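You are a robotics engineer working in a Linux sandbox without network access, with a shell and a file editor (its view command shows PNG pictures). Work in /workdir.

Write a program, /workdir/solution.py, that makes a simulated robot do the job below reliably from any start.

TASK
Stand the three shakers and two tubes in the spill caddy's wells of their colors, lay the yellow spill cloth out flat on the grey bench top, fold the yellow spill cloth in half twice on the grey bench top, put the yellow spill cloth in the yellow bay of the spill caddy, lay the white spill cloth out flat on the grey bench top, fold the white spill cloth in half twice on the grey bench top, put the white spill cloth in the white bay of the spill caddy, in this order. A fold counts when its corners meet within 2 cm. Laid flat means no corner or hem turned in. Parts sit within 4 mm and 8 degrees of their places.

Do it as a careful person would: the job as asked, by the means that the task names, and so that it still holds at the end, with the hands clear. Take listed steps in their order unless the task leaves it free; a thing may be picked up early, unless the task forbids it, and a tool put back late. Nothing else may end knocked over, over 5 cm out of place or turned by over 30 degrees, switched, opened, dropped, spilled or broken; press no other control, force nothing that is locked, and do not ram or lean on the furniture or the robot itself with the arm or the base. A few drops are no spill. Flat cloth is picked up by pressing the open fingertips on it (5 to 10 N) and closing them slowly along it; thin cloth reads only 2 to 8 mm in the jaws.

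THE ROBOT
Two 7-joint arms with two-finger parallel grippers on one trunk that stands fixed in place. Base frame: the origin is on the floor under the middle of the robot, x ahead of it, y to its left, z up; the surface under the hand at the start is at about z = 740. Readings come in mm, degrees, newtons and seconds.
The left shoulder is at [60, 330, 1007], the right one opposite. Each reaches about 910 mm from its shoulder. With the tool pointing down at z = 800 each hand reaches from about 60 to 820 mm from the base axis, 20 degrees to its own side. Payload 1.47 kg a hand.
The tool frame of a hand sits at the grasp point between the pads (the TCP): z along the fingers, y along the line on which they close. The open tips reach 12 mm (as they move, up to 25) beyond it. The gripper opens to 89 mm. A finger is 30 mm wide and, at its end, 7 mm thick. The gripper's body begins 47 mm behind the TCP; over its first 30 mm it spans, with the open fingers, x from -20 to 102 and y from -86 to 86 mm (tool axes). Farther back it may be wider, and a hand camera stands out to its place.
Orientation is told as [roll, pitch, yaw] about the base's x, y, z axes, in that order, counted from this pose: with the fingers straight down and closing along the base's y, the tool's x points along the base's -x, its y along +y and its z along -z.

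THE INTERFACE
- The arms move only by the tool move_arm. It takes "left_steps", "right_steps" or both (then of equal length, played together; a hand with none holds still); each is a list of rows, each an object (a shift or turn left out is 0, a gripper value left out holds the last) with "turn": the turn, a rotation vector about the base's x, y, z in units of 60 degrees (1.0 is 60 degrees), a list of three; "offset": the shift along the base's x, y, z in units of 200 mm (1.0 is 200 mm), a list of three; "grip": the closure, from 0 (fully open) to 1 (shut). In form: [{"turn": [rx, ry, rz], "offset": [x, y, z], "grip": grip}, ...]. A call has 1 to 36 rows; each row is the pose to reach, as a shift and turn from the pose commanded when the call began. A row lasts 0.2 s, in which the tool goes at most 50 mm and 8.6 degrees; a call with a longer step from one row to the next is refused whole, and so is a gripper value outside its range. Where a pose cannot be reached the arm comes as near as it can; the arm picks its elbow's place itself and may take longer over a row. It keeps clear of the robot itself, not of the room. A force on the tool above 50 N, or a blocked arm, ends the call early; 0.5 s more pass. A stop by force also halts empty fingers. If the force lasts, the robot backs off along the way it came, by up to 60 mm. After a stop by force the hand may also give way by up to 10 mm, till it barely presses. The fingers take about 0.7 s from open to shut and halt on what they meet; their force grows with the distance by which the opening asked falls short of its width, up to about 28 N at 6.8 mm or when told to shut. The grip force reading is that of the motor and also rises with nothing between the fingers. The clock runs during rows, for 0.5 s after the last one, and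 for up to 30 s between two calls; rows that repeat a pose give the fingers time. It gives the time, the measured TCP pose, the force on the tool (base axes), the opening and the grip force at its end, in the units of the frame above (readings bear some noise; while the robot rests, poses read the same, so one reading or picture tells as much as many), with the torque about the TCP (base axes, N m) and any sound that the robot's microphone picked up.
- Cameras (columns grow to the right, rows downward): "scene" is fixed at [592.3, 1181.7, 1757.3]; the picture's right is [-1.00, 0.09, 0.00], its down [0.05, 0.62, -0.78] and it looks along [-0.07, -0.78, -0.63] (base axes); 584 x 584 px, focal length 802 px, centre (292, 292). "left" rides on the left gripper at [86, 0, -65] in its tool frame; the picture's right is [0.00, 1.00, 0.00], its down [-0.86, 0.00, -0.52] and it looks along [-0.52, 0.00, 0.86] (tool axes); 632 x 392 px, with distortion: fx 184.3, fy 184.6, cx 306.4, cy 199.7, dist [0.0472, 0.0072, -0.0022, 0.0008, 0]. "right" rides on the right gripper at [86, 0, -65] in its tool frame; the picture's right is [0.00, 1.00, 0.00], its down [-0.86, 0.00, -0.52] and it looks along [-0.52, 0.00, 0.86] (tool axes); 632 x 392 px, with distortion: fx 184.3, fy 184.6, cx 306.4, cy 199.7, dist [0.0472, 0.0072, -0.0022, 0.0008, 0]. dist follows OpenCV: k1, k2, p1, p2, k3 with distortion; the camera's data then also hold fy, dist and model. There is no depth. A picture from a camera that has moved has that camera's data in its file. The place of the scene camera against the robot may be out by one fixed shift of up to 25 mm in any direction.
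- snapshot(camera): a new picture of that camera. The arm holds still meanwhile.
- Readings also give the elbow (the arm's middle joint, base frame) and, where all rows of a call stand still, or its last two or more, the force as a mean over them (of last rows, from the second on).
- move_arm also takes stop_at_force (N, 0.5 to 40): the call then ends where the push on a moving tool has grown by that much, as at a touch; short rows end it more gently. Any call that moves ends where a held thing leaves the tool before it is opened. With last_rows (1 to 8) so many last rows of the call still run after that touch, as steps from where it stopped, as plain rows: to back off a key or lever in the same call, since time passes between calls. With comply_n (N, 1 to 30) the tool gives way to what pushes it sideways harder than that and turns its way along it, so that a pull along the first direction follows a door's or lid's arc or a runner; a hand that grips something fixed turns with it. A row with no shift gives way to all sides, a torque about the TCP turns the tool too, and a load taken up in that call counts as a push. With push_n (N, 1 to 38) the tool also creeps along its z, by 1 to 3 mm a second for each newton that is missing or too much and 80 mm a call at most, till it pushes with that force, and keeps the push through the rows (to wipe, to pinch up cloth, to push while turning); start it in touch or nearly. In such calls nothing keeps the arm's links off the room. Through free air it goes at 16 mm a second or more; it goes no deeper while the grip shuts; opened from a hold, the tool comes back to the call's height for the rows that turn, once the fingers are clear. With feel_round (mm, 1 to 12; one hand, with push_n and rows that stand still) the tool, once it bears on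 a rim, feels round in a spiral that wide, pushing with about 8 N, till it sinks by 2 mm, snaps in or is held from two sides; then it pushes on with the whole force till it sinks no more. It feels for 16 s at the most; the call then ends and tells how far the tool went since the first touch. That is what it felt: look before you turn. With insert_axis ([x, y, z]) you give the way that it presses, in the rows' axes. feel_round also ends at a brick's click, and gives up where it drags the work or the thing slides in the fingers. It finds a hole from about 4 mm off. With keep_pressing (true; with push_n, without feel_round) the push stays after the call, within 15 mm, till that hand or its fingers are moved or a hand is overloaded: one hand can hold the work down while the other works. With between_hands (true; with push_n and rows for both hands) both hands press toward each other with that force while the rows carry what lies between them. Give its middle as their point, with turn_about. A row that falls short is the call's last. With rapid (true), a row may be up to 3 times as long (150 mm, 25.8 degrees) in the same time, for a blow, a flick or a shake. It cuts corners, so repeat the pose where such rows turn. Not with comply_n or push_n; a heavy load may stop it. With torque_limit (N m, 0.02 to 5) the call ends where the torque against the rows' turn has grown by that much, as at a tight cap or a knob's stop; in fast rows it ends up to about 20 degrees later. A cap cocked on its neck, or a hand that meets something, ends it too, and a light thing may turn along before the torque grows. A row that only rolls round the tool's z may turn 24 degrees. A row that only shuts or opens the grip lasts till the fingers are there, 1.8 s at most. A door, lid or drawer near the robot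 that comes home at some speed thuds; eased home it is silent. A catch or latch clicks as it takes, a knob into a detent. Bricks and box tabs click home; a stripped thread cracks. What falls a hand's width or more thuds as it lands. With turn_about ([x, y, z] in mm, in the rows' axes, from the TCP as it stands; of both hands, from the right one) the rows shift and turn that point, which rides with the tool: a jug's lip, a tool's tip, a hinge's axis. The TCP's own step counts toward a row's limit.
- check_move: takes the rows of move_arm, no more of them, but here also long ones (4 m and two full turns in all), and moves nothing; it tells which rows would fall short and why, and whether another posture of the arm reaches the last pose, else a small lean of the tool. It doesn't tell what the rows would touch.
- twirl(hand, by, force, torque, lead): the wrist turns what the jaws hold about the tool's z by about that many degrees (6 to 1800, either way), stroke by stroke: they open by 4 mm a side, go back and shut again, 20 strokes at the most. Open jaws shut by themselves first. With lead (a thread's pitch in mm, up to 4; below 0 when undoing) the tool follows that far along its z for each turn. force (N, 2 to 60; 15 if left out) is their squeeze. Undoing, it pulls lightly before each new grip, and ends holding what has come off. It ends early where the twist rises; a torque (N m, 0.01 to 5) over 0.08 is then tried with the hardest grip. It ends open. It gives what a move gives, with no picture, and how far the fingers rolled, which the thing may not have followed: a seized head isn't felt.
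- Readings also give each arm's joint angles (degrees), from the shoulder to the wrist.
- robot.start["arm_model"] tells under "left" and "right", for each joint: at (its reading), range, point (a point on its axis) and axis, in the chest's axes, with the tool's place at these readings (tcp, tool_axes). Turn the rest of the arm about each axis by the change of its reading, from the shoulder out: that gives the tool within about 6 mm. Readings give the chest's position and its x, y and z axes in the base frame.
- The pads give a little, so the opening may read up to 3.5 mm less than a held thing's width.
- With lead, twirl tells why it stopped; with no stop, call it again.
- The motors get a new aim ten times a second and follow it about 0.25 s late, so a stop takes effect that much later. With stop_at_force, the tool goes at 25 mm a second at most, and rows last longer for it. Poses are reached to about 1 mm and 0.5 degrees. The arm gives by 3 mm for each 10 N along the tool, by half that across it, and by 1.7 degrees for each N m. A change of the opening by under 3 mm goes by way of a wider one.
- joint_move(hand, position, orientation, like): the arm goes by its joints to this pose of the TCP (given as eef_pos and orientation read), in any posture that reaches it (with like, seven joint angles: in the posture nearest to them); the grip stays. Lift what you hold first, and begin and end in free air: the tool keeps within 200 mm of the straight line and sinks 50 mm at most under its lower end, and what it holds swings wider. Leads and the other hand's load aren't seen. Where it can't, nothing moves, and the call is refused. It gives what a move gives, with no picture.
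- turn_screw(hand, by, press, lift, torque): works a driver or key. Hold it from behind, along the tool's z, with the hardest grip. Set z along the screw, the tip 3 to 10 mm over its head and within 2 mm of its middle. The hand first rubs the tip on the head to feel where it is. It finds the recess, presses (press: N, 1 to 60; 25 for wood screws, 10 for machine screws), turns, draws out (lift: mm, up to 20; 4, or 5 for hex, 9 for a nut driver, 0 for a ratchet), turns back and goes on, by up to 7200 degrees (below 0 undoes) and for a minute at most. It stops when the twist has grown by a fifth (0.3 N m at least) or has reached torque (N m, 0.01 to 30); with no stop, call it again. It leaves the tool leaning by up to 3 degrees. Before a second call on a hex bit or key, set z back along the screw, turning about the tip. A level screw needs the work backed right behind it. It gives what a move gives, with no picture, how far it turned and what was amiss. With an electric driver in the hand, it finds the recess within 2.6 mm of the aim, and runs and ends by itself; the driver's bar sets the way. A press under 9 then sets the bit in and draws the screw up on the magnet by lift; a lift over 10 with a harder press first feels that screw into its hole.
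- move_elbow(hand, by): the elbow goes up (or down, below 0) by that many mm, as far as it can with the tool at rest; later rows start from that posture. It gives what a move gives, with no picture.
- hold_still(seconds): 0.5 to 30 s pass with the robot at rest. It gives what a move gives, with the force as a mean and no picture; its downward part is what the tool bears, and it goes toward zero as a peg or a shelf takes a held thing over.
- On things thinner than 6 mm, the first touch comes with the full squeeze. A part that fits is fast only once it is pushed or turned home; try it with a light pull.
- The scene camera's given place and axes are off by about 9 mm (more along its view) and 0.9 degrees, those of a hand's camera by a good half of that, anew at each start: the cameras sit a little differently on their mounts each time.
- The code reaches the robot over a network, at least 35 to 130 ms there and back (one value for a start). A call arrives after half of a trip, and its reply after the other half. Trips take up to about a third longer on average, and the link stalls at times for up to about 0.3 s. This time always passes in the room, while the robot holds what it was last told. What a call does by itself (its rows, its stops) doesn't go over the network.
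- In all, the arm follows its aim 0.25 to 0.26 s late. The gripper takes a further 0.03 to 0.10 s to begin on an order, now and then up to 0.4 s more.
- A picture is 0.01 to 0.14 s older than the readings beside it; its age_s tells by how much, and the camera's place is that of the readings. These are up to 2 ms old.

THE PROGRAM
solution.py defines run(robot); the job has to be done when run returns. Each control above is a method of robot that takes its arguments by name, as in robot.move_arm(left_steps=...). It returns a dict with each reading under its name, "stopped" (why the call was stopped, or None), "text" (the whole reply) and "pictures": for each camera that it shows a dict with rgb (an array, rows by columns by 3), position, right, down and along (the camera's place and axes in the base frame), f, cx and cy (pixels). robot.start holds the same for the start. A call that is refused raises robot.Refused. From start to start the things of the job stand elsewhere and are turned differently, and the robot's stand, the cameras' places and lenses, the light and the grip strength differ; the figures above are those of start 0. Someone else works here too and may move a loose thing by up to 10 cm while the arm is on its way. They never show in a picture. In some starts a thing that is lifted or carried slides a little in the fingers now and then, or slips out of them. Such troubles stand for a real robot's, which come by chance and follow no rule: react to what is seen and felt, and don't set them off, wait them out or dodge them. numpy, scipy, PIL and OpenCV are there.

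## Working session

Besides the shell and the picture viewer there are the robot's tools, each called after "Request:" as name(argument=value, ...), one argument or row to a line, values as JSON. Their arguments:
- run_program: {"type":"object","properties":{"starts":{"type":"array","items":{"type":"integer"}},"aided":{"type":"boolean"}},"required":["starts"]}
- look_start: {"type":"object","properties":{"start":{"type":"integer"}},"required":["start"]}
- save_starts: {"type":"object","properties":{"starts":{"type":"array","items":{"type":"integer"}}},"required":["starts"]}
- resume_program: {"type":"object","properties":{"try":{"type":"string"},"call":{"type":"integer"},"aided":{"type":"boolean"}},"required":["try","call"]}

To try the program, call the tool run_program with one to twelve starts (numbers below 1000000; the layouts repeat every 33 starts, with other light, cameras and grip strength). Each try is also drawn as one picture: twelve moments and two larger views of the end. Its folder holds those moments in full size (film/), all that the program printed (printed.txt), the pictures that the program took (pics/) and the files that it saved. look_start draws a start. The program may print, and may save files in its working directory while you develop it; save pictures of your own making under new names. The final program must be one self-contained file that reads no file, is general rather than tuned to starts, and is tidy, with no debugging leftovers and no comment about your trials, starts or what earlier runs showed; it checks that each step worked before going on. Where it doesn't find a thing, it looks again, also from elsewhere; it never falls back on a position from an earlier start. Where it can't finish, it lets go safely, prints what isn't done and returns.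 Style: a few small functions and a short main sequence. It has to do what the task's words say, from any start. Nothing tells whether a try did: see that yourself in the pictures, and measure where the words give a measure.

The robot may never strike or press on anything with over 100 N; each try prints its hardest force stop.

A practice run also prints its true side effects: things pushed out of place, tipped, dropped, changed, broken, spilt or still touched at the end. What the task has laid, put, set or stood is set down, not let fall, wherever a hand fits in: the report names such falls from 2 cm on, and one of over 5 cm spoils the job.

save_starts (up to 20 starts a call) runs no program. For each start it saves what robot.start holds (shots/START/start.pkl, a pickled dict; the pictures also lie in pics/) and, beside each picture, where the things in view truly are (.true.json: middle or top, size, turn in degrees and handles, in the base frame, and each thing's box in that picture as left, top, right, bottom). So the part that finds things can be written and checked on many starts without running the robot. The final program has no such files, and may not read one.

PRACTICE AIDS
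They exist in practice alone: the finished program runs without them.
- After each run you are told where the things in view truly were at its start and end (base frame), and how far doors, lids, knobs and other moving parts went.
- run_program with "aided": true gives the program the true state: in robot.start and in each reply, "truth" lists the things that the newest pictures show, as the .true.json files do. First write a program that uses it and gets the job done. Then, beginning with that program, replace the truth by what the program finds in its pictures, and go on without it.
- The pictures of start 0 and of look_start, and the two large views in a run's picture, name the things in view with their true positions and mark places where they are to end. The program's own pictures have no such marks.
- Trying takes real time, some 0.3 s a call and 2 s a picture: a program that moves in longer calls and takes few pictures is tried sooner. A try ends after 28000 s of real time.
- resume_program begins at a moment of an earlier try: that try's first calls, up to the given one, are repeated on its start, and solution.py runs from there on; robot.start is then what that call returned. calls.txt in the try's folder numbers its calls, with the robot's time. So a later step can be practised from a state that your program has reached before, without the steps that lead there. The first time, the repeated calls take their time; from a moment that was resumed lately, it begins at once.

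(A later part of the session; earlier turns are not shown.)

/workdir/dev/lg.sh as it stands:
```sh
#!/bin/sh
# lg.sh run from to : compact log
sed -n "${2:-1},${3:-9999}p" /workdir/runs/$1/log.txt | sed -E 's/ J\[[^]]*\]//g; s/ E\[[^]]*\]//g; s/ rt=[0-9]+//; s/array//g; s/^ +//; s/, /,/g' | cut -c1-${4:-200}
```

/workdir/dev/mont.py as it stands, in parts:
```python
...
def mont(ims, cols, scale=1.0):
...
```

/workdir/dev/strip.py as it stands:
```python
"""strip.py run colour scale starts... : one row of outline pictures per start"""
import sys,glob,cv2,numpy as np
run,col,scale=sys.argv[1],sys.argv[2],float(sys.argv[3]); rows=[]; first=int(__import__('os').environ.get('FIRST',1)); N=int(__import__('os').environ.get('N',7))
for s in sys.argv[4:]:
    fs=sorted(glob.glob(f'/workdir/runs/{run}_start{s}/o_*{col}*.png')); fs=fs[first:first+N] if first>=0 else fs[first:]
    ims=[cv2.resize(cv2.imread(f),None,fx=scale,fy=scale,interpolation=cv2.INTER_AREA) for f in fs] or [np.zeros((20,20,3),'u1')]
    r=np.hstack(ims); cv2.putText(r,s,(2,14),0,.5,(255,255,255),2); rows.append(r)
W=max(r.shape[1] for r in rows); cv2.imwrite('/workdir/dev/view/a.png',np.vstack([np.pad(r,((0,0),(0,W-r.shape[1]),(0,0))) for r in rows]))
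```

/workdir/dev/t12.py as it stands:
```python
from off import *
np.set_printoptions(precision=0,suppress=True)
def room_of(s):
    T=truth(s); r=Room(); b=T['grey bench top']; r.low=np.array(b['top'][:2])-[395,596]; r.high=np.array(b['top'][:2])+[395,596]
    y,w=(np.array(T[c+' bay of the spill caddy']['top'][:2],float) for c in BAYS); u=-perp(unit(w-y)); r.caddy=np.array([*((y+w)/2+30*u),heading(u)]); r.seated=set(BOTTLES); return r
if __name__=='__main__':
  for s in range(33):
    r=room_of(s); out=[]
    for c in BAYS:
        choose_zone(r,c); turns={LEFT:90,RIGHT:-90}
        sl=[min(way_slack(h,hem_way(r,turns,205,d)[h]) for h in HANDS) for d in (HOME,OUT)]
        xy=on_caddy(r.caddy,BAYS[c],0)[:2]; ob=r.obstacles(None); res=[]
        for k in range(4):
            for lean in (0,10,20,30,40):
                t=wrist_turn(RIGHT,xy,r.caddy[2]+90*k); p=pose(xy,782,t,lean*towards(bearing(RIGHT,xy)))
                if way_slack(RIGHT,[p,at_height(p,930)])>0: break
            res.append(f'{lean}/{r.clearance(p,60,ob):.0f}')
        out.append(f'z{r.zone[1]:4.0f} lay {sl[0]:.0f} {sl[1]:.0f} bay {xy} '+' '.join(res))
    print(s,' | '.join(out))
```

```bash
cd /workdir; for s in $(seq 112 123); do echo "== $s $(head -1 runs/015_start$s/log.txt | cut -c1-60)"; grep -E "^SEE" runs/015_start$s/log.txt | awk '{for(i=1;i<=NF;i++) if($i=="side") printf "%s:%d ",$4,$(i+1)}'; echo; grep -E "^RES|Error|Trouble" runs/015_start$s/log.txt | cut -c5-130; done; FIRST=0 N=6 python3 dev/strip.py 015 yellow .42 112 113 114 115 116 117 118 119 120 121 122 123; cp dev/view/a.png dev/view/y.png;  FIRST=0 N=6 python3 dev/strip.py 015 white .42 112 113 114 115 116 117 118 119 120 121 122 123; python3 -c "
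import cv2,numpy as np
a=cv2.imread('dev/view/y.png');b=cv2.imread('dev/view/a.png');h=max(len(a),len(b));cv2.imwrite('dev/view/a.png',np.hstack([np.pad(i,((0,h-len(i)),(0,0),(0,0))) for i in (a,b)]))"
```

```text
== 112 {'fallback': 'corner', 'layforce': 7, 'off1': 0}
first:150 slide:218 lay:237 fold1:178 fold_a:128 end:128 crease:132 first:157 slide:165 lay:241 fold1:178 fold_b:131 crease:130 hem:131 
fold_a[25,22,40] len 135.0 wid 137.8 side 128.9 9:4.0@2/3.5@3 16:6.4@0/5.0@3 26:10.9@2/9.6@2
end len 134.7 wid 134.6 side 128.7 9:7.2@2/6.0@4 16:6.6@2/5.7@3 26:8.8@2/7.3@4
crease len 146.5 wid 133.3 side 132.1 9:2.9@1/2.4@3 16:5.2@1/3.9@5 26:9.5@2/8.8@4
fold_b[] len 148.5 wid 137.8 side 131.4 9:4.1@2/3.6@3 16:6.2@1/5.2@4 26:9.6@2/8.8@3
crease len 171.3 wid 136.7 side 130.6 9:4.9@2/4.1@4 16:6.7@2/5.4@3 26:7.9@2/7.2@3
hem len 184.1 wid 129.9 side 131.8 9:6.2@1/5.3@2 16:7.2@2/6.4@2 26:7.6@2/6.7@3
== 113 {'fallback': 'middle', 'layforce': 4, 'off1': 0}
first:146 slide:217 lay:243 fold1:179 fold_a:135 end:137 crease:135 first:138 slide:167 lay:243 lay:243 fold1:180 fold_a:126 crease:128 hem:129 
fold_a[32,25,20,30] len 147.2 wid 131.0 side 135.1 9:4.6@1/4.0@2 16:5.9@2/5.0@3 26:8.4@1/7.3@3
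end len 144.0 wid 169.1 side 137.4 9:4.7@1/3.9@4 16:6.0@2/5.2@4 26:7.3@2/6.7@4
crease len 140.5 wid 152.5 side 135.6 9:4.6@1/4.1@3 16:6.1@1/5.5@2 26:8.5@0/7.4@4
fold_a[36,26,0] len 130.5 wid 128.8 side 126.2 9:6.3@1/5.7@2 16:8.4@2/7.3@3 26:10.7@3/9.7@3
crease len 136.0 wid 129.2 side 128.0 9:6.1@1/5.4@3 16:7.5@2/6.7@3 26:8.0@2/7.1@3
hem len 152.2 wid 127.0 side 129.7 9:6.4@1/5.5@4 16:7.4@2/6.6@3 26:7.6@2/6.9@2
== 114 {'fallback': 'corner', 'layforce': 7, 'off1': 3}
first:147 slide:217 lay:206 lay:225 lay:226 lay:243 fold1:179 fold_a:129 crease:128 hem:140 first:137 slide:168 lay:242 fold1:178 fold_a:127 hem:135 loop:134 
fold_a[] len 136.5 wid 129.1 side 129.5 9:30.7@-0/24.4@1
crease len 136.0 wid 128.8 side 128.7 9:6.9@3/6.2@3 16:9.2@1/8.7@4
hem len 174.1 wid 154.2 side 140.1 9:8.6@1/7.7@2 16:10.2@2/9.5@2
fold_a[25,22,40] len 138.7 wid 127.8 side 127.9 9:62.1@0/55.4@-1
hem len 163.6 wid 141.3 side 135.4 9:4.5@2/3.9@4 16:6.8@0/6.1@2 26:7.1@2/6.4@3
loop len 161.2 wid 129.8 side 134.4 9:5.3@2/4.6@4 16:6.9@1/6.3@3 26:7.5@2/6.4@4
== 115 {'fallback': 'middle', 'layforce': 7, 'off1': -3}
first:149 slide:173 lay:176 lay:239 lay:243 fold1:179 fold_b:135 crease:132 hem:140 first:138 slide:167 lay:225 lay:241 lay:244 fold1:178 fold_a:147 
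fold_b[] len 145.3 wid 144.0 side 135.8 9:2.6@2/2.0@4 16:3.3@1/2.8@2 26:5.4@1/4.4@3
crease len 142.7 wid 133.2 side 132.2 9:3.2@2/2.8@4 16:7.1@2/6.3@4 26:9.5@2/8.6@3
hem len 180.2 wid 149.9 side 140.6 9:4.9@2/4.4@3 16:6.8@2/5.9@4 26:7.5@2/7.1@2
fold_a[32,25,20,30] len 194.3 wid 147.0 side 147.6 9:5.4@1/4.6@3 16:6.9@1/5.7@4 26:8.3@1/7.2@2
== 116 {'fallback': 'corner', 'layforce': 4, 'off1': 0}
first:153 slide:241 lay:243 lay:241 fold1:177 fold_a:129 hem:136 loop:133 first:141 slide:164 lay:221 lay:241 fold1:177 fold_a:127 loop:126 end:128 
fold_a[36,26,0] len 136.8 wid 127.3 side 129.2 9:5.9@1/4.8@3 16:8.6@2/7.3@4 26:12.0@1/11.2@4
hem len 163.0 wid 144.7 side 136.5 9:5.3@2/4.8@3 16:7.5@1/6.2@4 26:9.9@2/8.5@4
loop len 143.1 wid 136.3 side 133.2 9:5.9@1/4.8@4 16:8.7@1/7.8@4 26:10.2@2/9.4@3
fold_a[] len 133.5 wid 132.2 side 127.6 9:5.0@2/4.0@3 16:8.2@2/7.4@3 26:13.3@1/11.9@3
loop len 130.6 wid 133.9 side 126.8 9:4.8@1/3.9@2 16:5.8@1/4.8@3 26:10.3@2/9.4@2
end len 136.2 wid 132.0 side 128.2 9:4.4@2/3.8@3 16:5.1@1/4.6@3 26:9.9@2/9.0@3
== 117 {'fallback': 'middle', 'layforce': 7, 'off1': 0}
first:150 slide:164 lay:169 lay:238 lay:240 fold1:177 fold_c:137 hem:130 loop:125 first:141 slide:117 lay:161 lay:240 fold1:174 fold_b:144 
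fold_c[] len 151.5 wid 147.0 side 137.1 9:5.6@1/4.8@3 16:6.6@0/5.3@3 26:7.4@2/6.6@3
hem len 134.5 wid 131.8 side 130.5 9:5.2@3/4.6@4 16:9.5@1/8.3@3 26:13.3@2/12.1@3
loop len 127.9 wid 137.4 side 125.6 9:5.9@1/5.2@3 16:9.5@2/8.3@3 26:13.0@2/12.0@3
fold_b[] len 157.8 wid 179.8 side 144.1 9:3.8@2/3.4@4 16:5.6@2/4.9@4 26:7.3@2/6.6@4
== 118 {'fallback': 'corner', 'layforce': 7, 'off1': 3}
first:153 slide:220 lay:242 fold1:177 fold_a:131 loop:130 end:144 first:148 slide:162 lay:138 lay:161 drag:181 lay:238 lay:241 fold1:177 fold_a:126 end:136 crease:129 
fold_a[25,22,40] len 139.7 wid 138.6 side 131.3 9:82.4@-0/77.2@0
loop len 138.1 wid 136.4 side 130.2 9:4.5@2/4.1@4 16:6.5@3/5.5@3 26:9.4@1/8.0@4
end len 180.7 wid 137.6 side 144.1 9:4.8@1/3.9@4 16:6.8@2/5.8@4 26:7.8@2/6.5@3
fold_a[36,26,0] len 131.5 wid 130.1 side 126.7 9:8.1@2/6.6@2 16:8.7@2/7.6@4 26:10.5@2/9.6@3
end len 151.5 wid 132.7 side 136.1 9:5.5@2/4.7@4 16:7.4@2/6.3@3 26:8.5@1/7.5@3
crease len 149.6 wid 128.1 side 129.2 9:4.1@2/3.6@4 16:6.2@2/5.5@3 26:7.9@1/6.8@3
== 119 {'fallback': 'middle', 'layforce': 4, 'off1': -3}
first:146 slide:220 lay:242 lay:241 lay:240 lay:241 lay:239 fold1:188 fold_a:146 loop:140 end:129 first:138 slide:168 lay:239 lay:242 fold1:178 fold_c:135 end:132 crease:133 
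fold_a[32,25,20,30] len 161.7 wid 145.3 side 146.9 9:3.7@2/3.3@2 16:4.3@2/3.8@3 26:5.4@2/4.5@4
loop len 145.8 wid 146.2 side 140.1 9:3.7@2/3.2@5 16:4.3@1/3.8@4 26:4.7@1/3.8@4
end len 139.0 wid 159.0 side 129.6 9:4.7@1/4.1@4 16:7.0@2/6.6@4 26:9.8@2/9.1@3
fold_c[] len 152.0 wid 140.3 side 135.6 9:3.4@2/3.0@4 16:4.3@1/3.5@3 26:8.0@1/5.0@3
end len 145.8 wid 133.7 side 132.9 9:3.8@0/3.4@3 16:4.7@2/4.1@2 26:5.6@2/4.9@4
crease len 151.5 wid 129.0 side 133.7 9:3.4@2/2.8@4 16:4.4@1/3.9@3 26:4.5@2/3.7@3
== 120 {'fallback': 'corner', 'layforce': 7, 'off1': 0}
first:149 slide:198 lay:244 fold1:179 fold_a:131 end:135 crease:134 first:142 slide:151 slide:173 lay:238 lay:242 fold1:179 fold_a:130 crease:131 hem:139 
fold_a[] len 144.9 wid 132.7 side 131.6 9:5.6@1/4.7@4 16:8.4@1/7.2@4 26:11.0@2/9.4@4
end len 144.8 wid 149.3 side 135.8 9:4.3@1/3.5@4 16:6.5@1/5.8@4 26:7.3@2/6.4@3
crease len 143.3 wid 148.3 side 134.5 9:5.9@1/5.0@4 16:7.5@1/6.1@4 26:8.1@1/7.0@4
fold_a[32,25,20,30] len 138.1 wid 130.7 side 130.4 9:4.1@1/3.5@3 16:6.8@1/5.8@3 26:9.0@2/8.1@3
crease len 141.2 wid 129.7 side 131.3 9:4.7@2/4.0@3 16:6.8@2/5.8@4 26:9.6@2/8.5@3
hem len 160.2 wid 159.6 side 139.5 9:5.1@2/4.6@3 16:5.9@2/5.4@2 26:7.4@3/6.6@5
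== 121 {'fallback': 'middle', 'layforce': 7, 'off1': 0}
first:150 slide:170 lay:167 lay:166 drag:165 lay:235 lay:242 lay:223 lay:240 fold1:177 fold_b:136 end:138 crease:114 first:138 slide:166 lay:243 fold1:177 fold_a:126 crease:128 hem:134 
fold_b[] len 155.8 wid 135.5 side 136.2 9:4.0@1/3.2@4 16:4.4@2/3.9@3 26:7.7@1/6.2@4
end len 171.1 wid 135.9 side 138.0 9:5.1@2/4.2@4 16:6.8@2/6.0@4 26:11.1@1/9.9@2
crease len 119.2 wid 136.9 side 114.6 9:4.9@1/4.2@4 16:6.8@2/6.1@3 26:8.4@1/7.1@4
fold_a[] len 140.0 wid 126.8 side 126.7 9:76.8@-1/70.0@0
crease len 137.4 wid 130.7 side 128.3 9:5.8@1/4.9@3 16:8.2@1/7.4@2 26:9.0@2/8.3@4
hem len 160.7 wid 147.2 side 134.1 9:3.0@0/2.5@4 16:3.9@2/3.3@4 26:7.3@2/6.3@4
== 122 {'fallback': 'corner', 'layforce': 4, 'off1': 3}
first:153 slide:170 lay:157 lay:167 drag:150 lay:157 lay:196 lay:241 lay:243 fold1:175 fold_a:131 crease:130 hem:139 first:146 slide:167 lay:242 fold1:178 fold_b:119 hem:132 
fold_a[36,26,0] len 133.6 wid 132.9 side 131.8 9:5.4@1/4.6@3 16:7.3@2/6.5@4 26:9.7@2/9.0@3
crease len 138.0 wid 128.6 side 130.1 9:4.2@1/3.9@3 16:6.3@1/5.7@3 26:9.2@2/7.6@4
hem len 159.1 wid 162.7 side 139.5 9:5.4@2/4.9@4 16:6.3@2/5.8@3 26:8.0@2/6.8@4
fold_b[] len 145.2 wid 139.3 side 119.0 9:3.9@1/3.4@3 16:4.7@0/3.7@3 26:4.5@2/4.1@3
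hem len 189.3 wid 131.1 side 132.4 9:3.4@2/2.6@4 16:4.2@2/3.6@4 26:5.7@2/5.0@3
== 123 {'fallback': 'middle', 'layforce': 7, 'off1': -3}
first:151 slide:221 lay:239 lay:239 lay:242 fold1:188 fold_c:150 first:140 slide:166 lay:239 lay:243 lay:244 fold1:175 fold_a:127 hem:134 loop:131 
fold_c[] len 145.4 wid 229.6 side 150.0 9:4.3@1/3.4@3 16:4.8@2/4.1@5 26:6.3@2/5.4@2
fold_a[36,26,0] len 133.3 wid 130.7 side 127.2 9:3.6@1/2.7@4 16:7.2@1/6.7@4 26:12.9@3/11.6@4
hem len 162.3 wid 146.5 side 134.6 9:5.3@1/4.4@3 16:9.5@1/8.5@3 26:11.7@2/10.7@2
loop len 146.2 wid 127.5 side 131.8 9:5.8@2/4.6@3 16:9.4@3/8.3@4 26:11.0@2/10.2@4
```

View /workdir/dev/view/a.png

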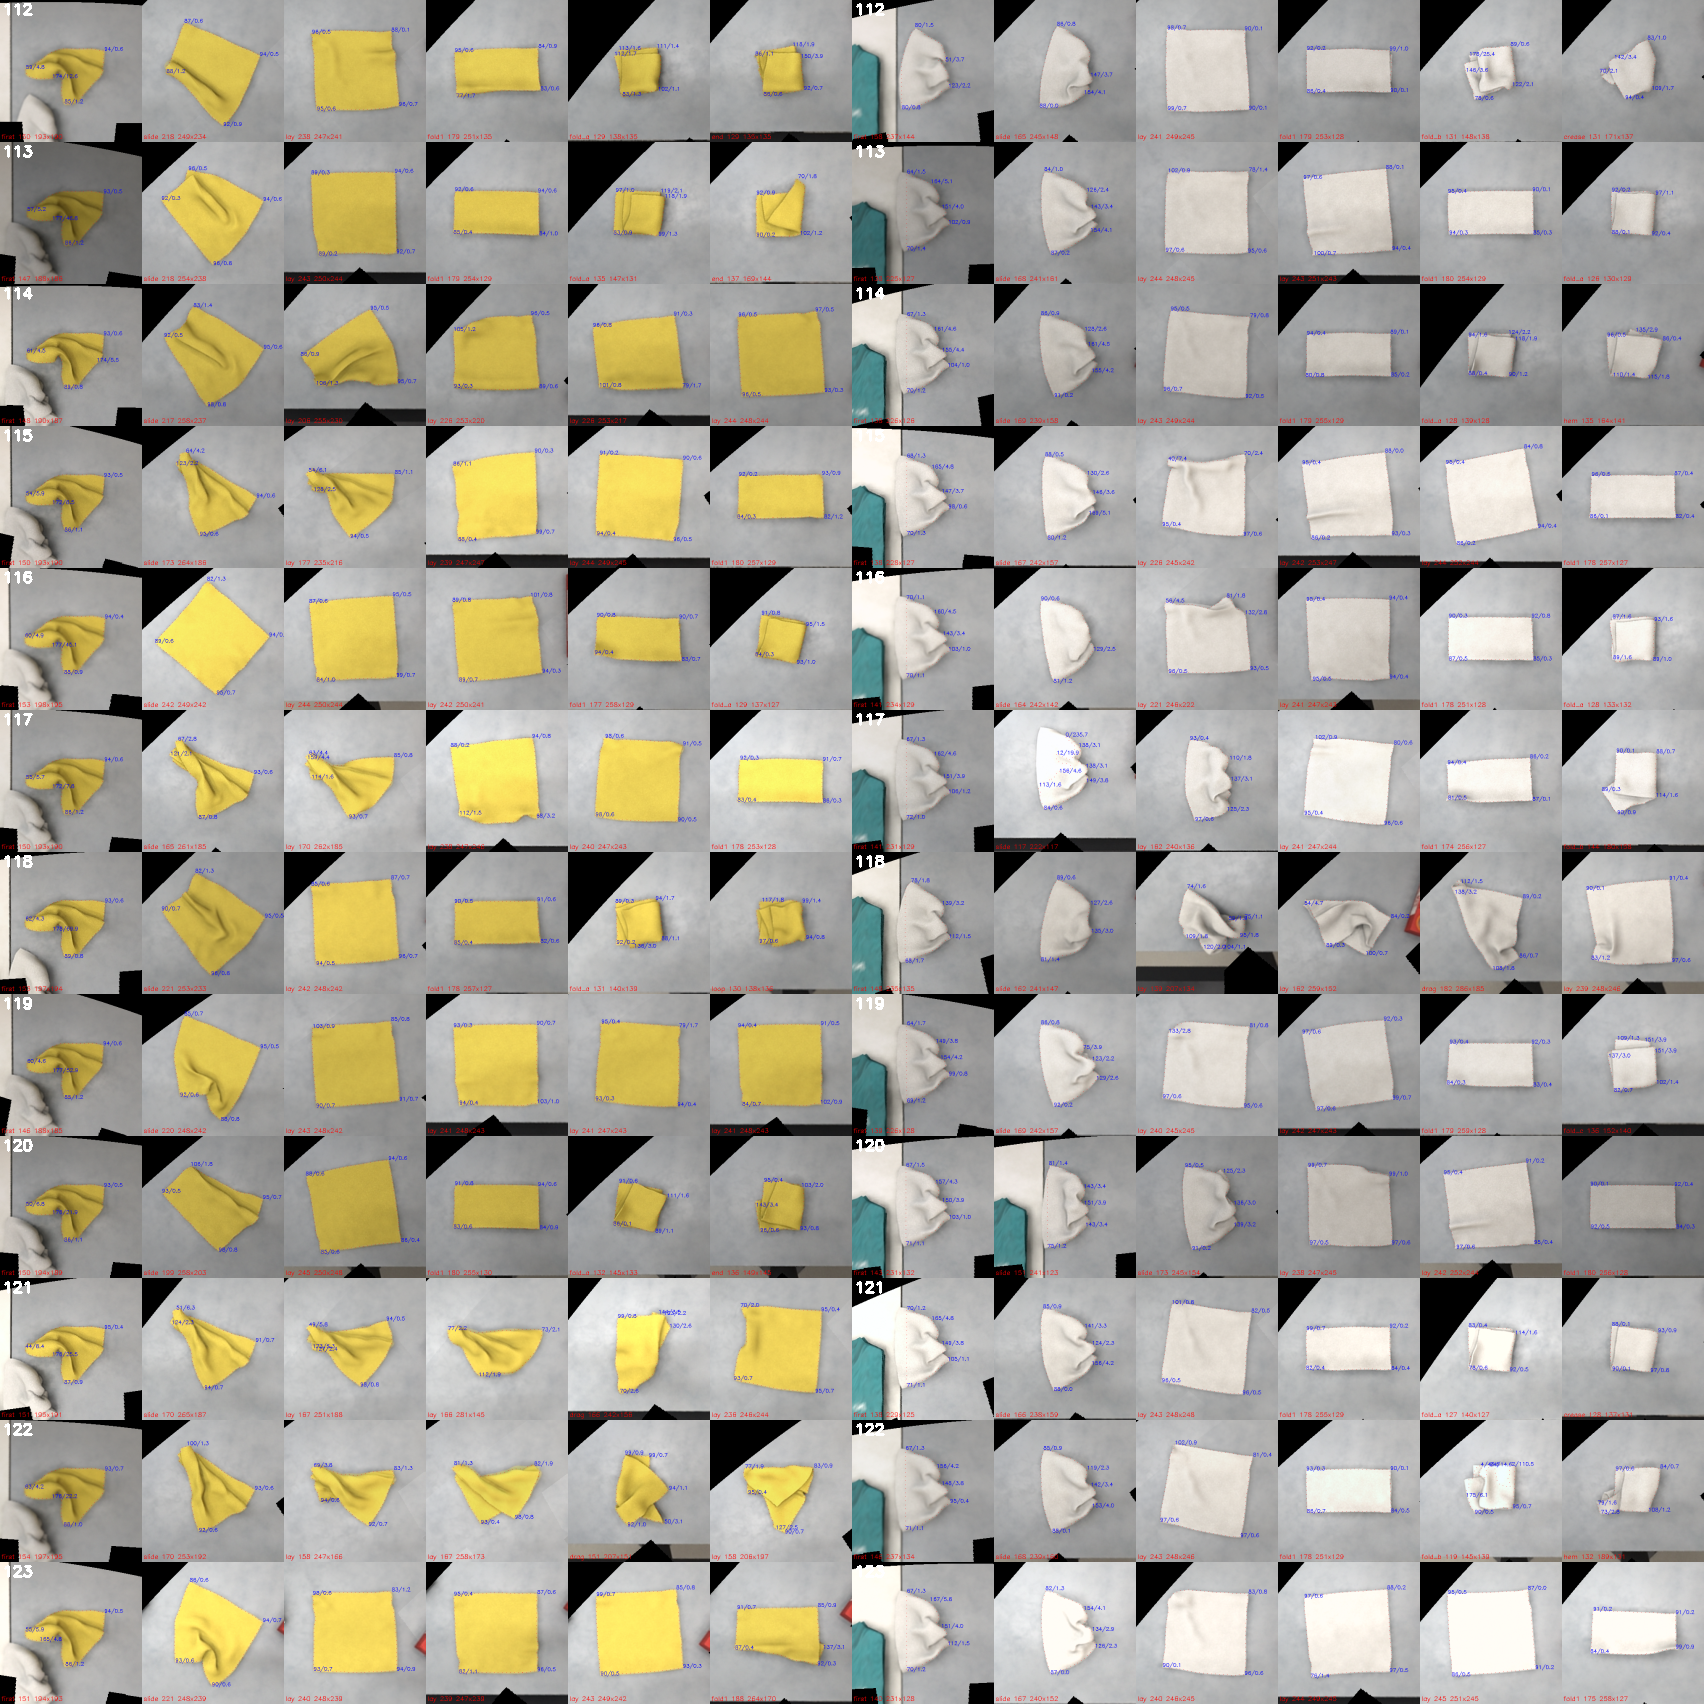

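```bash
cd /workdir; grep APART -A3 runs/015_start112/log.txt | cut -c1-420 | head -24
```

```text
APART y-out [260, 220, 210] left hand would fall short: row 1, 2, 3, 4, 5, 6, 7, 8, 9, 10, 11, 12, 13, 14, 15, 16, 17, 18, 19 (row 1: joint 2, 7 at its end (1 is at the shoulder); short by 23.0 mm and 10.0 degrees; another posture of the arm reaches the last pose)
right hand would fall short: row 1, 2, 3, 4, 5, 6, 7, 8, 9, 10, 11, 12, 13, 14, 15, 16, 17, 18, 19 (row 1: joint 2, 7 at its end (1 is at the shoulder); short by 17.0 mm and 9.0 degrees; another posture of the arm reaches the last pose)
APART y-same [260, 220, 210] left hand would fall short: row 1, 2, 3, 4, 5, 6, 7, 8, 9, 10, 11, 12, 13, 14, 15, 16, 17, 18, 19 (row 1: joint 2, 7 at its end (1 is at the shoulder); short by 23.0 mm and 10.0 degrees; another posture of the arm reaches the last pose)
APART y-out15 [260, 220, 210] left hand would fall short: row 1, 2, 3, 4, 5, 6, 7, 8, 9, 10, 11, 12, 13, 14, 15, 16, 17, 18, 19 (row 1: joint 2, 7 at its end (1 is at the shoulder); short by 33.0 mm and 14.0 degrees; another posture of the arm reaches the last pose)
right hand would fall short: row 1, 2, 3, 4, 5, 6, 7, 8, 9, 10, 11, 12, 13, 14, 15, 16, 17, 18, 19 (row 1: joint 2, 7 at its end (1 is at the shoulder); short by 25.0 mm and 12.0 degrees; another posture of the arm reaches the last pose)
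APART y-same15 [260, 220, 210] left hand would fall short: row 1, 2, 3, 4, 5, 6, 7, 8, 9, 10, 11, 12, 13, 14, 15, 16, 17, 18, 19 (row 1: joint 2, 7 at its end (1 is at the shoulder); short by 33.0 mm and 14.0 degrees; another posture of the arm reaches the last pose)
APART x-same [260, 220, 210] every row is in reach
APART x-same15 [260, 220, 210] every row is in reach
APART d-out [260, 220, 210] left hand would fall short: row 1, 2, 3, 4, 5, 6, 7, 8, 9, 10, 11, 12, 13, 14, 15, 16, 17, 18, 19 (row 1: joint 7 at its end (1 is at the shoulder); short by 117.0 mm and 61.0 degrees; another posture of the arm reaches the last pose)
APART d-same [260, 220, 210] left hand would fall short: row 1, 2, 3, 4, 5, 6, 7, 8, 9, 10, 11, 12, 13, 14, 15, 16, 17, 18, 19 (row 1: joint 7 at its end (1 is at the shoulder); short by 117.0 mm and 61.0 degrees; another posture of the arm reaches the last pose)
   #1 t=5.4 rt=16   L23 [425.9, 370.5, 1069.6] [-3.2, 12.3, 165.6] F[0.1, 0.3, -0.2] w89.0 g0.0 J[31, -38, -28, 132, -20, 70, -3] E[-49, 426, 1267] R23 [472.5, -310.0, 1078.6] [4.1, 15.8, -165.3] F[0.4, -0.4, 0.5] w89.0 g0.1 J[5, -26, -1, 128, -2, 61, -10] E[-20, -336, 1295]
   #2 t=6.8 rt=18   L4 [429.3, 381.1, 1069.5] [0.3, 14.1, -179.8] F[-0.6, -0.4, -0.8] w89.0 g0.1 J[27, -37, -27, 133, -18, 67, 8] E[-54, 414, 1269] R4 [480.3, -329.8, 1079.5] [0.1, 17.9, -179.8] F[0.2, 0.3, 1.0] w89.0 g0.0 J[2, -26, -1, 129, -1, 59, 0] E[-18, -333, 1295]
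   #3 snap pics/012_left.png
```

```bash
cd /workdir; python3 - <<'E'
import glob,cv2,sys; sys.path.insert(0,'dev'); from mont import mont
fs=sorted(glob.glob('runs/015_start*/s_*closefold_a*'),key=lambda f:f.split('closefold_a')[1])
ims=[]
for f in fs:
    i=cv2.imread(f); cv2.putText(i,f.split('start')[1][:3],(2,275),0,.5,(255,0,0),1); ims.append(i)
cv2.imwrite('dev/view/a.png',mont(ims,6,1.0))
rows=[]
for s,k in ((116,0),(113,1),(114,0),(112,0),(113,0)):
    g=sorted(glob.glob(f'runs/015_start{s}/s_*')); idx=[i for i,f in enumerate(g) if 'ownpinched' in f][k]
    rows+=[cv2.imread(f) for f in g[idx:idx+4] if 'own' in f][:4]
    while len(rows)%4: rows.append(rows[-1]*0)
cv2.imwrite('dev/view/b.png',mont(rows,4,1.2))
E
```

```text
(no output)
```

View /workdir/dev/view/a.png

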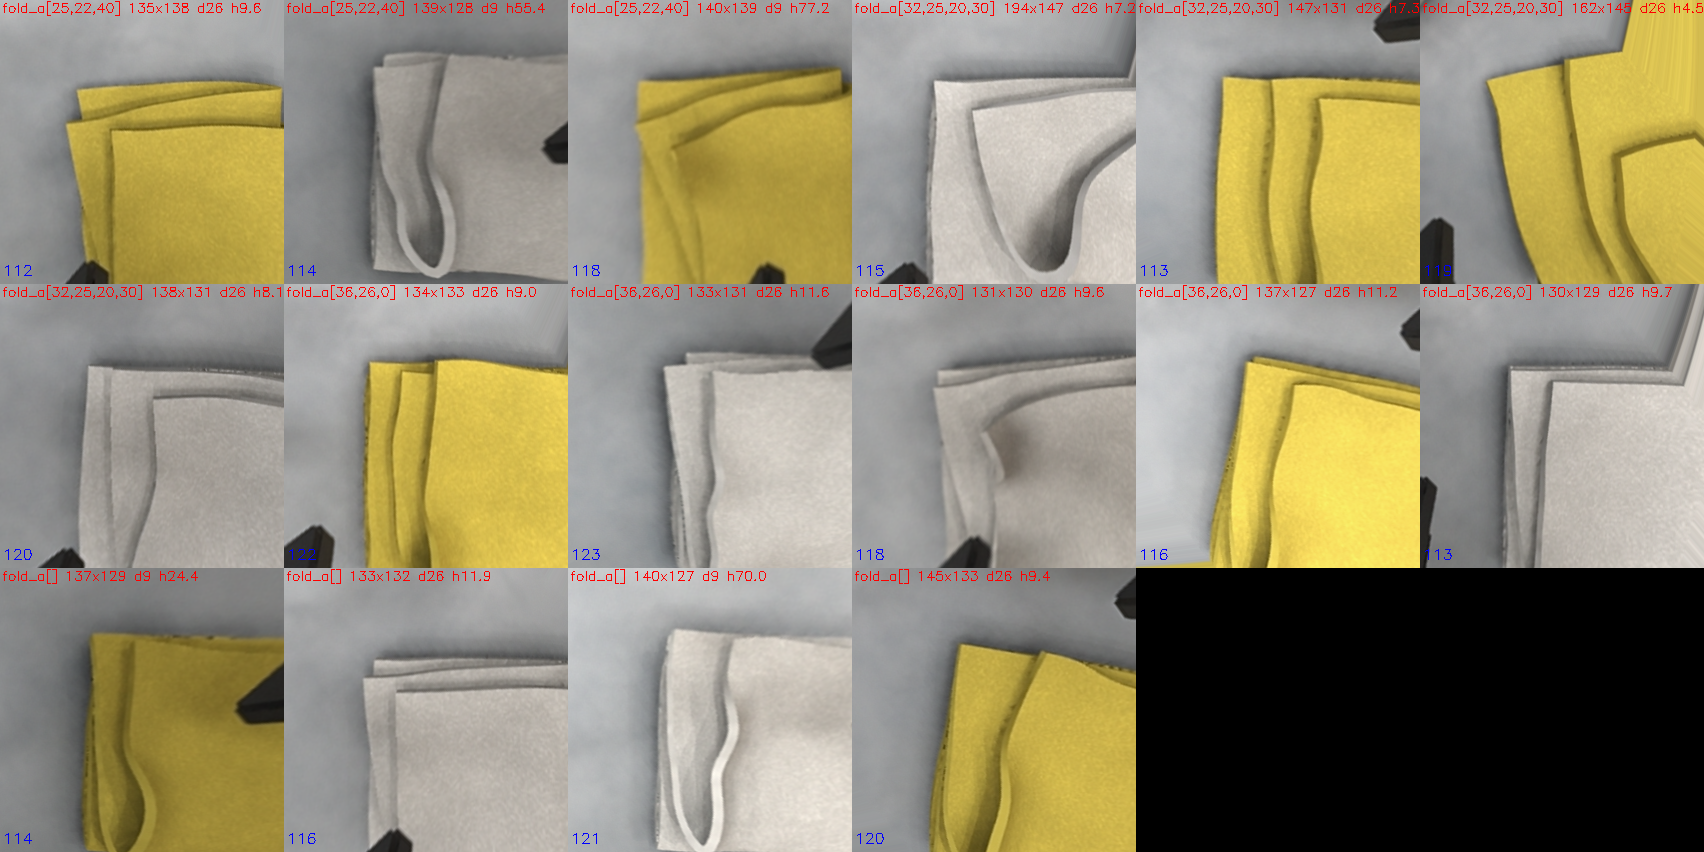

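View /workdir/dev/view/b.png

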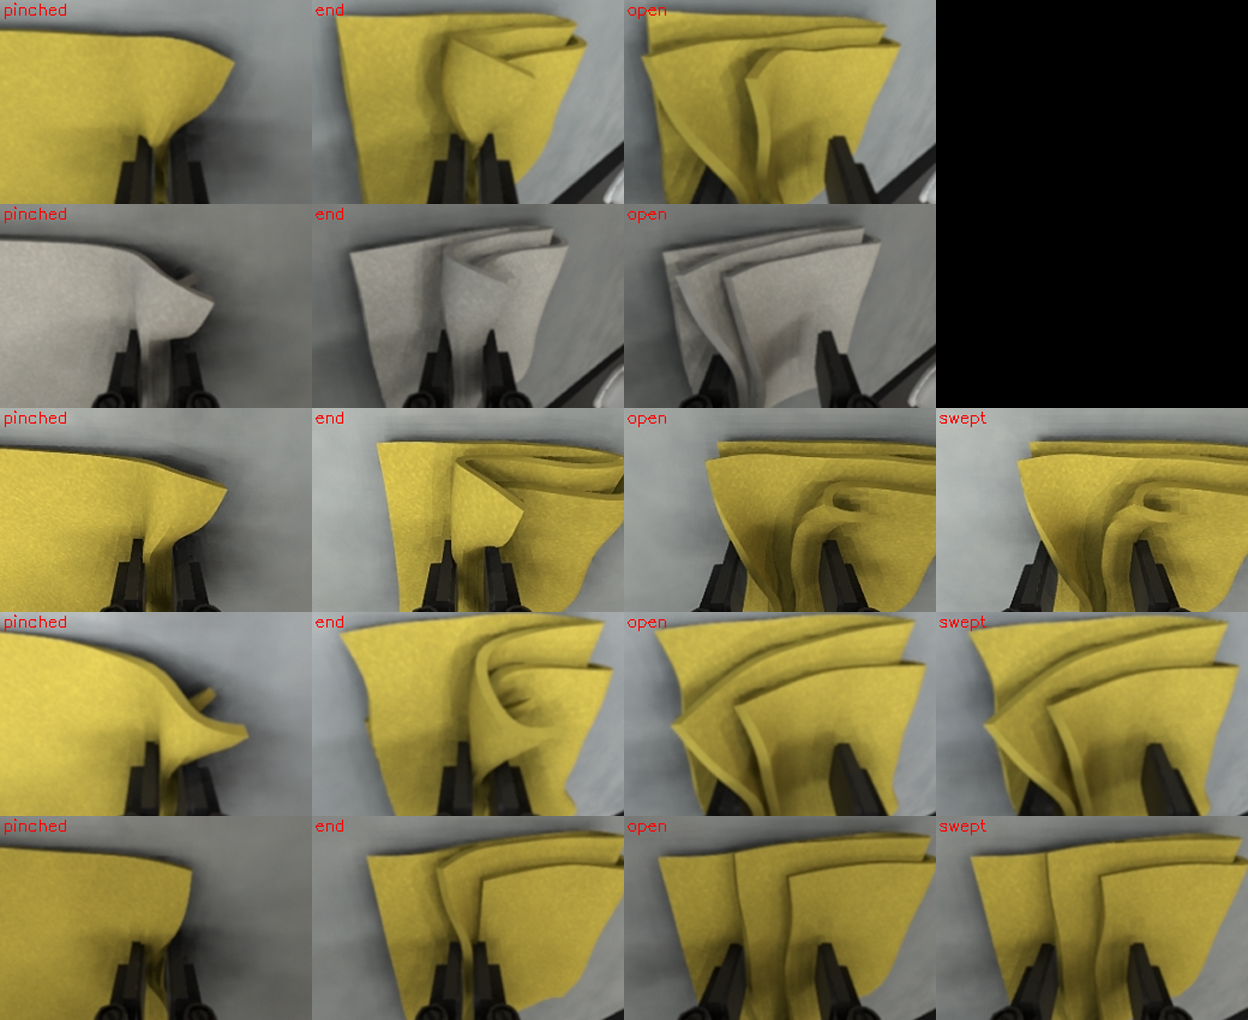

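```bash
cd /workdir; n=$(grep -n "^FOLD" runs/015_start114/log.txt | head -1 | cut -d: -f1); sh dev/lg.sh 015_start114 $n $((n+42)) 210; cat runs/015_start*/log.txt | grep TEXT | sed -E 's/[-0-9.]+/N/g' | cut -c1-170 | sort | uniq -c | sort -rn | head -20
```

```text
FOLD fold_a {}
#175 t=385.1   R18 [340.1,-400.8,1030.6] [-0.1,-0.2,180.0] F[0.0,0.1,0.6] w88.5 g0.1
#176 t=388.6   L15 [422.2,-16.9,879.1] [-4.3,-0.1,-179.8] F[0.4,0.4,-0.2] w52.2 g0.1
#177 t=390.2   L5 [422.2,-17.1,787.7] [-4.3,-0.1,-179.8] F[0.0,-0.1,-0.3] w52.2 g0.1
#178 t=391.9  {'stop_at_force': 5} L4 [421.3,-18.0,767.6] [-4.4,-0.1,179.7] F[-1.5,-1.0,2.2] w52.2 g0.6
#179 t=393.2  {'push_n': 7} L4 [421.7,-17.7,765.9] [-4.6,0.1,179.9] F[-1.4,0.3,6.4] w52.7 g1.8
split [[0.25,0.02,0.05]]
#180 t=396.4  {'push_n': 7} L12 [423.1,2.3,770.3] [-4.4,0.6,-180.0] F[2.0,0.3,7.9] w14.1 g26.3
PINCH 52 7 [14.1]
#181 snap pics/220_left.png
#182 t=401.1   L20 [420.9,173.5,783.3] [0.3,-0.3,179.8] F[-0.6,-1.6,3.6] w14.1 g27.3
#183 snap pics/223_left.png
#184 t=403.1   L6 [419.7,188.6,782.2] [0.2,-0.5,179.9] F[0.3,1.1,3.3] w42.3 g0.1
#185 snap pics/225_left.png
#186 t=404.8   L5 [419.8,232.9,782.1] [0.3,-0.5,179.9] F[-0.5,-1.3,3.4] w42.8 g0.8
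#187 snap pics/227_left.png
#188 t=405.7   L1 [419.9,232.9,782.1] [0.2,-0.5,179.9] F[-0.3,-0.6,2.8] w42.8 g0.7
#189 t=407.5   L6 [419.9,234.4,918.2] [0.1,-0.4,179.9] F[0.3,0.3,0.0] w42.2 g0.1
#190 t=409.3   L6 [338.3,400.3,1028.6] [-0.2,-0.1,180.0] F[0.4,0.1,-0.6] w42.2 g0.1
#191 t=412.5   R13 [377.5,42.3,1036.1] [-0.2,14.0,-130.7] F[1.1,0.3,0.6] w88.5 g0.1
#192 snap pics/232_right.png
SEE 7 yellow fold_a 1 [420.5 206.9] side 129.5 box 136.5 129.1 [(91,1.1),(96,1.7),(88,0.6),(88,0.0)]
#193 t=416.6   R16 [476.6,259.8,836.8] [0.5,0.0,-50.8] F[-0.4,0.6,0.4] w0.1 g21.3
TEXT right hand out of reach,approached as far as the arm can: row 13 (row 13: the arm is stretched; short by 12.0 mm and 3.0 degrees)
#194 t=420.2  {'stop_at_force': 2} R26 [477.3,263.1,795.2] [0.4,-0.2,-49.4] F[0.1,-0.8,-0.4] w0.1 g21.4
TEXT right hand out of reach,approached as far as the arm can: row 15 (row 15: the arm is stretched; short by 4.0 mm and 0.0 degrees)
#195 t=421.4  {'push_n': 4} R3 [476.9,262.7,788.9] [0.4,-0.1,-49.4] F[0.5,0.3,0.7] w0.1 g22.2
RES fold_a[] len 136.5 wid 129.1 side 129.5 9:30.7@-0/24.4@1
#196 t=422.6   R7 [477.3,261.3,821.1] [0.4,0.2,-49.3] F[-0.3,0.1,-0.1] w88.7 g0.0
TEXT right hand out of reach,approached as far as the arm can: row 1 (row 1: the arm is stretched; short by 9.0 mm and 0.0 degrees)
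#197 snap pics/238_right.png
#198 t=423.7   R4 [475.3,259.8,844.7] [0.4,0.2,-49.3] F[-0.3,0.3,-0.3] w88.7 g0.1
TEXT right hand out of reach,approached as far as the arm can: row 1 (row 1: the arm is stretched; short by 12.0 mm and 0.0 degrees)
MOVE crease
#199 t=426.4   R10 [370.0,209.0,878.7] [8.5,-0.1,-93.0] F[0.2,0.9,0.0] w52.1 g0.1
#200 t=428.0   R5 [370.3,210.7,790.1] [8.5,-0.1,-93.0] F[0.3,-0.2,0.0] w52.1 g0.0
#201 t=429.9  {'stop_at_force': 5} R4 [371.3,211.1,773.4] [8.7,0.0,-93.0] F[0.2,-0.4,2.2] w52.1 g0.3
TEXT stopped in row 4 (right hand): the force on the tool changed by as much as was asked; the commanded pose now lies on the row's line,as far along as the tool got
#202 t=431.3  {'push_n': 7} R4 [371.6,211.0,771.4] [8.9,0.1,-93.1] F[0.1,-0.3,5.0] w52.1 g1.0
split [[-0.03,-0.15,-0.04]]
#203 t=434.3  {'push_n': 7} R12 [391.9,212.0,777.6] [8.7,0.4,-92.8] F[-1.9,1.7,7.9] w10.9 g26.5
PINCH 52 7 [10.9]
#204 t=437.3   R12 [436.5,203.5,873.2] [-0.1,-0.7,-92.9] F[0.2,-1.0,0.5] w9.2 g21.0
    414    TEXT stops so far: N
    309    TEXT stopped in row N (right hand): the force on the tool changed by as much as was asked; the commanded pose now lies on the row's line, as far along as the tool got
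    303    TEXT hardest press of base, trunk or arm so far: N N
     80    TEXT stopped in row N (left hand): the force on the tool changed by as much as was asked; the commanded pose now lies on the row's line, as far along as the tool got
     70    TEXT right hand out of reach, approached as far as the arm can: row N (row N: the arm is stretched; short by N mm and N degrees)
     27    TEXT the right forearm leant on something, up to N N
      4    TEXT the right tool went since the first touch: [N, N, N]
      4    TEXT stopped in row N (right hand): the held thing left the tool; the commanded pose is now the measured one
      4    TEXT stopped in row N (right hand): it sank and bears again, or is held from two sides; the commanded pose is now the measured one
      4    TEXT right hand out of reach, approached as far as the arm can: row N (row N: joint N at its end (N is at the shoulder); short by N mm and N degrees)
      3    TEXT stopped in row N (right hand): the arm was blocked (forearm on something outside); the commanded pose is now the measured one
      2    TEXT stopped in row N (right hand): the arm was blocked; the commanded pose is now the measured one
      2    TEXT stopped in row N (left hand): the held thing left the tool; the commanded pose is now the measured one
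      2    TEXT right hand out of reach, approached as far as the arm can: row N (row N: the arm would meet the robot's body; short by N mm and N degrees)
      1    TEXT right hand out of reach, approached as far as the arm can: row N (row N: the arm would meet the other arm; short by N mm and N degrees)
      1    TEXT left hand out of reach, approached as far as the arm can: row N (row N: the arm would meet the other arm; short by N mm and N degrees)
      1    TEXT heard: thud
```

```bash
cd /workdir; for s in $(seq 112 123); do f=runs/015_start$s/log.txt; n=$(grep -n -m1 -E "leant|blocked|robot's body|other arm|held thing left" $f | cut -d: -f1); [ -n "$n" ] && { echo "== $s"; grep -n -E "leant|blocked|robot's body|other arm|held thing left|thud" $f | cut -c1-130 | awk '!s[substr($0,index($0,"TEXT"),40)]++'; }; done; grep -h "hardest press" runs/015_start*/log.txt | sort | uniq -c
```

```text
== 112
382:   TEXT right hand out of reach, approached as far as the arm can: row 5 (row 5: the arm would meet the other arm; short by 7.
== 115
369:   TEXT stopped in row 3 (left hand): the held thing left the tool; the commanded pose is now the measured one
== 116
45:   TEXT stopped in row 6 (right hand): the held thing left the tool; the commanded pose is now the measured one
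98:   TEXT heard: thud
99:   TEXT stopped in row 18 (right hand): the held thing left the tool; the commanded pose is now the measured one
== 117
351:   TEXT stopped in row 1 (left hand): the held thing left the tool; the commanded pose is now the measured one
== 118
321:   TEXT stopped in row 19 (right hand): the held thing left the tool; the commanded pose is now the measured one
346:   TEXT the right forearm leant on something, up to 23 N
348:   TEXT stopped in row 9 (right hand): the arm was blocked (forearm on something outside); the commanded pose is now the measu
== 119
181:   TEXT right hand out of reach, approached as far as the arm can: row 5 (row 5: the arm would meet the robot's body; short by
397:   TEXT left hand out of reach, approached as far as the arm can: row 9 (row 9: the arm would meet the other arm; short by 22.
== 120
139:   TEXT stopped in row 19 (right hand): the held thing left the tool; the commanded pose is now the measured one
== 121
97:   TEXT the right forearm leant on something, up to 90 N
100:   TEXT stopped in row 13 (right hand): the arm was blocked (forearm on something outside); the commanded pose is now the meas
177:   TEXT stopped in row 9 (right hand): the arm was blocked; the commanded pose is now the measured one
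187:   TEXT stopped in row 2 (right hand): the arm was blocked; the commanded pose is now the measured one
965:   TEXT stopped in row 14 (right hand): the arm was blocked (forearm on something outside); the commanded pose is now the meas
    303    TEXT hardest press of base, trunk or arm so far: 89 N
```

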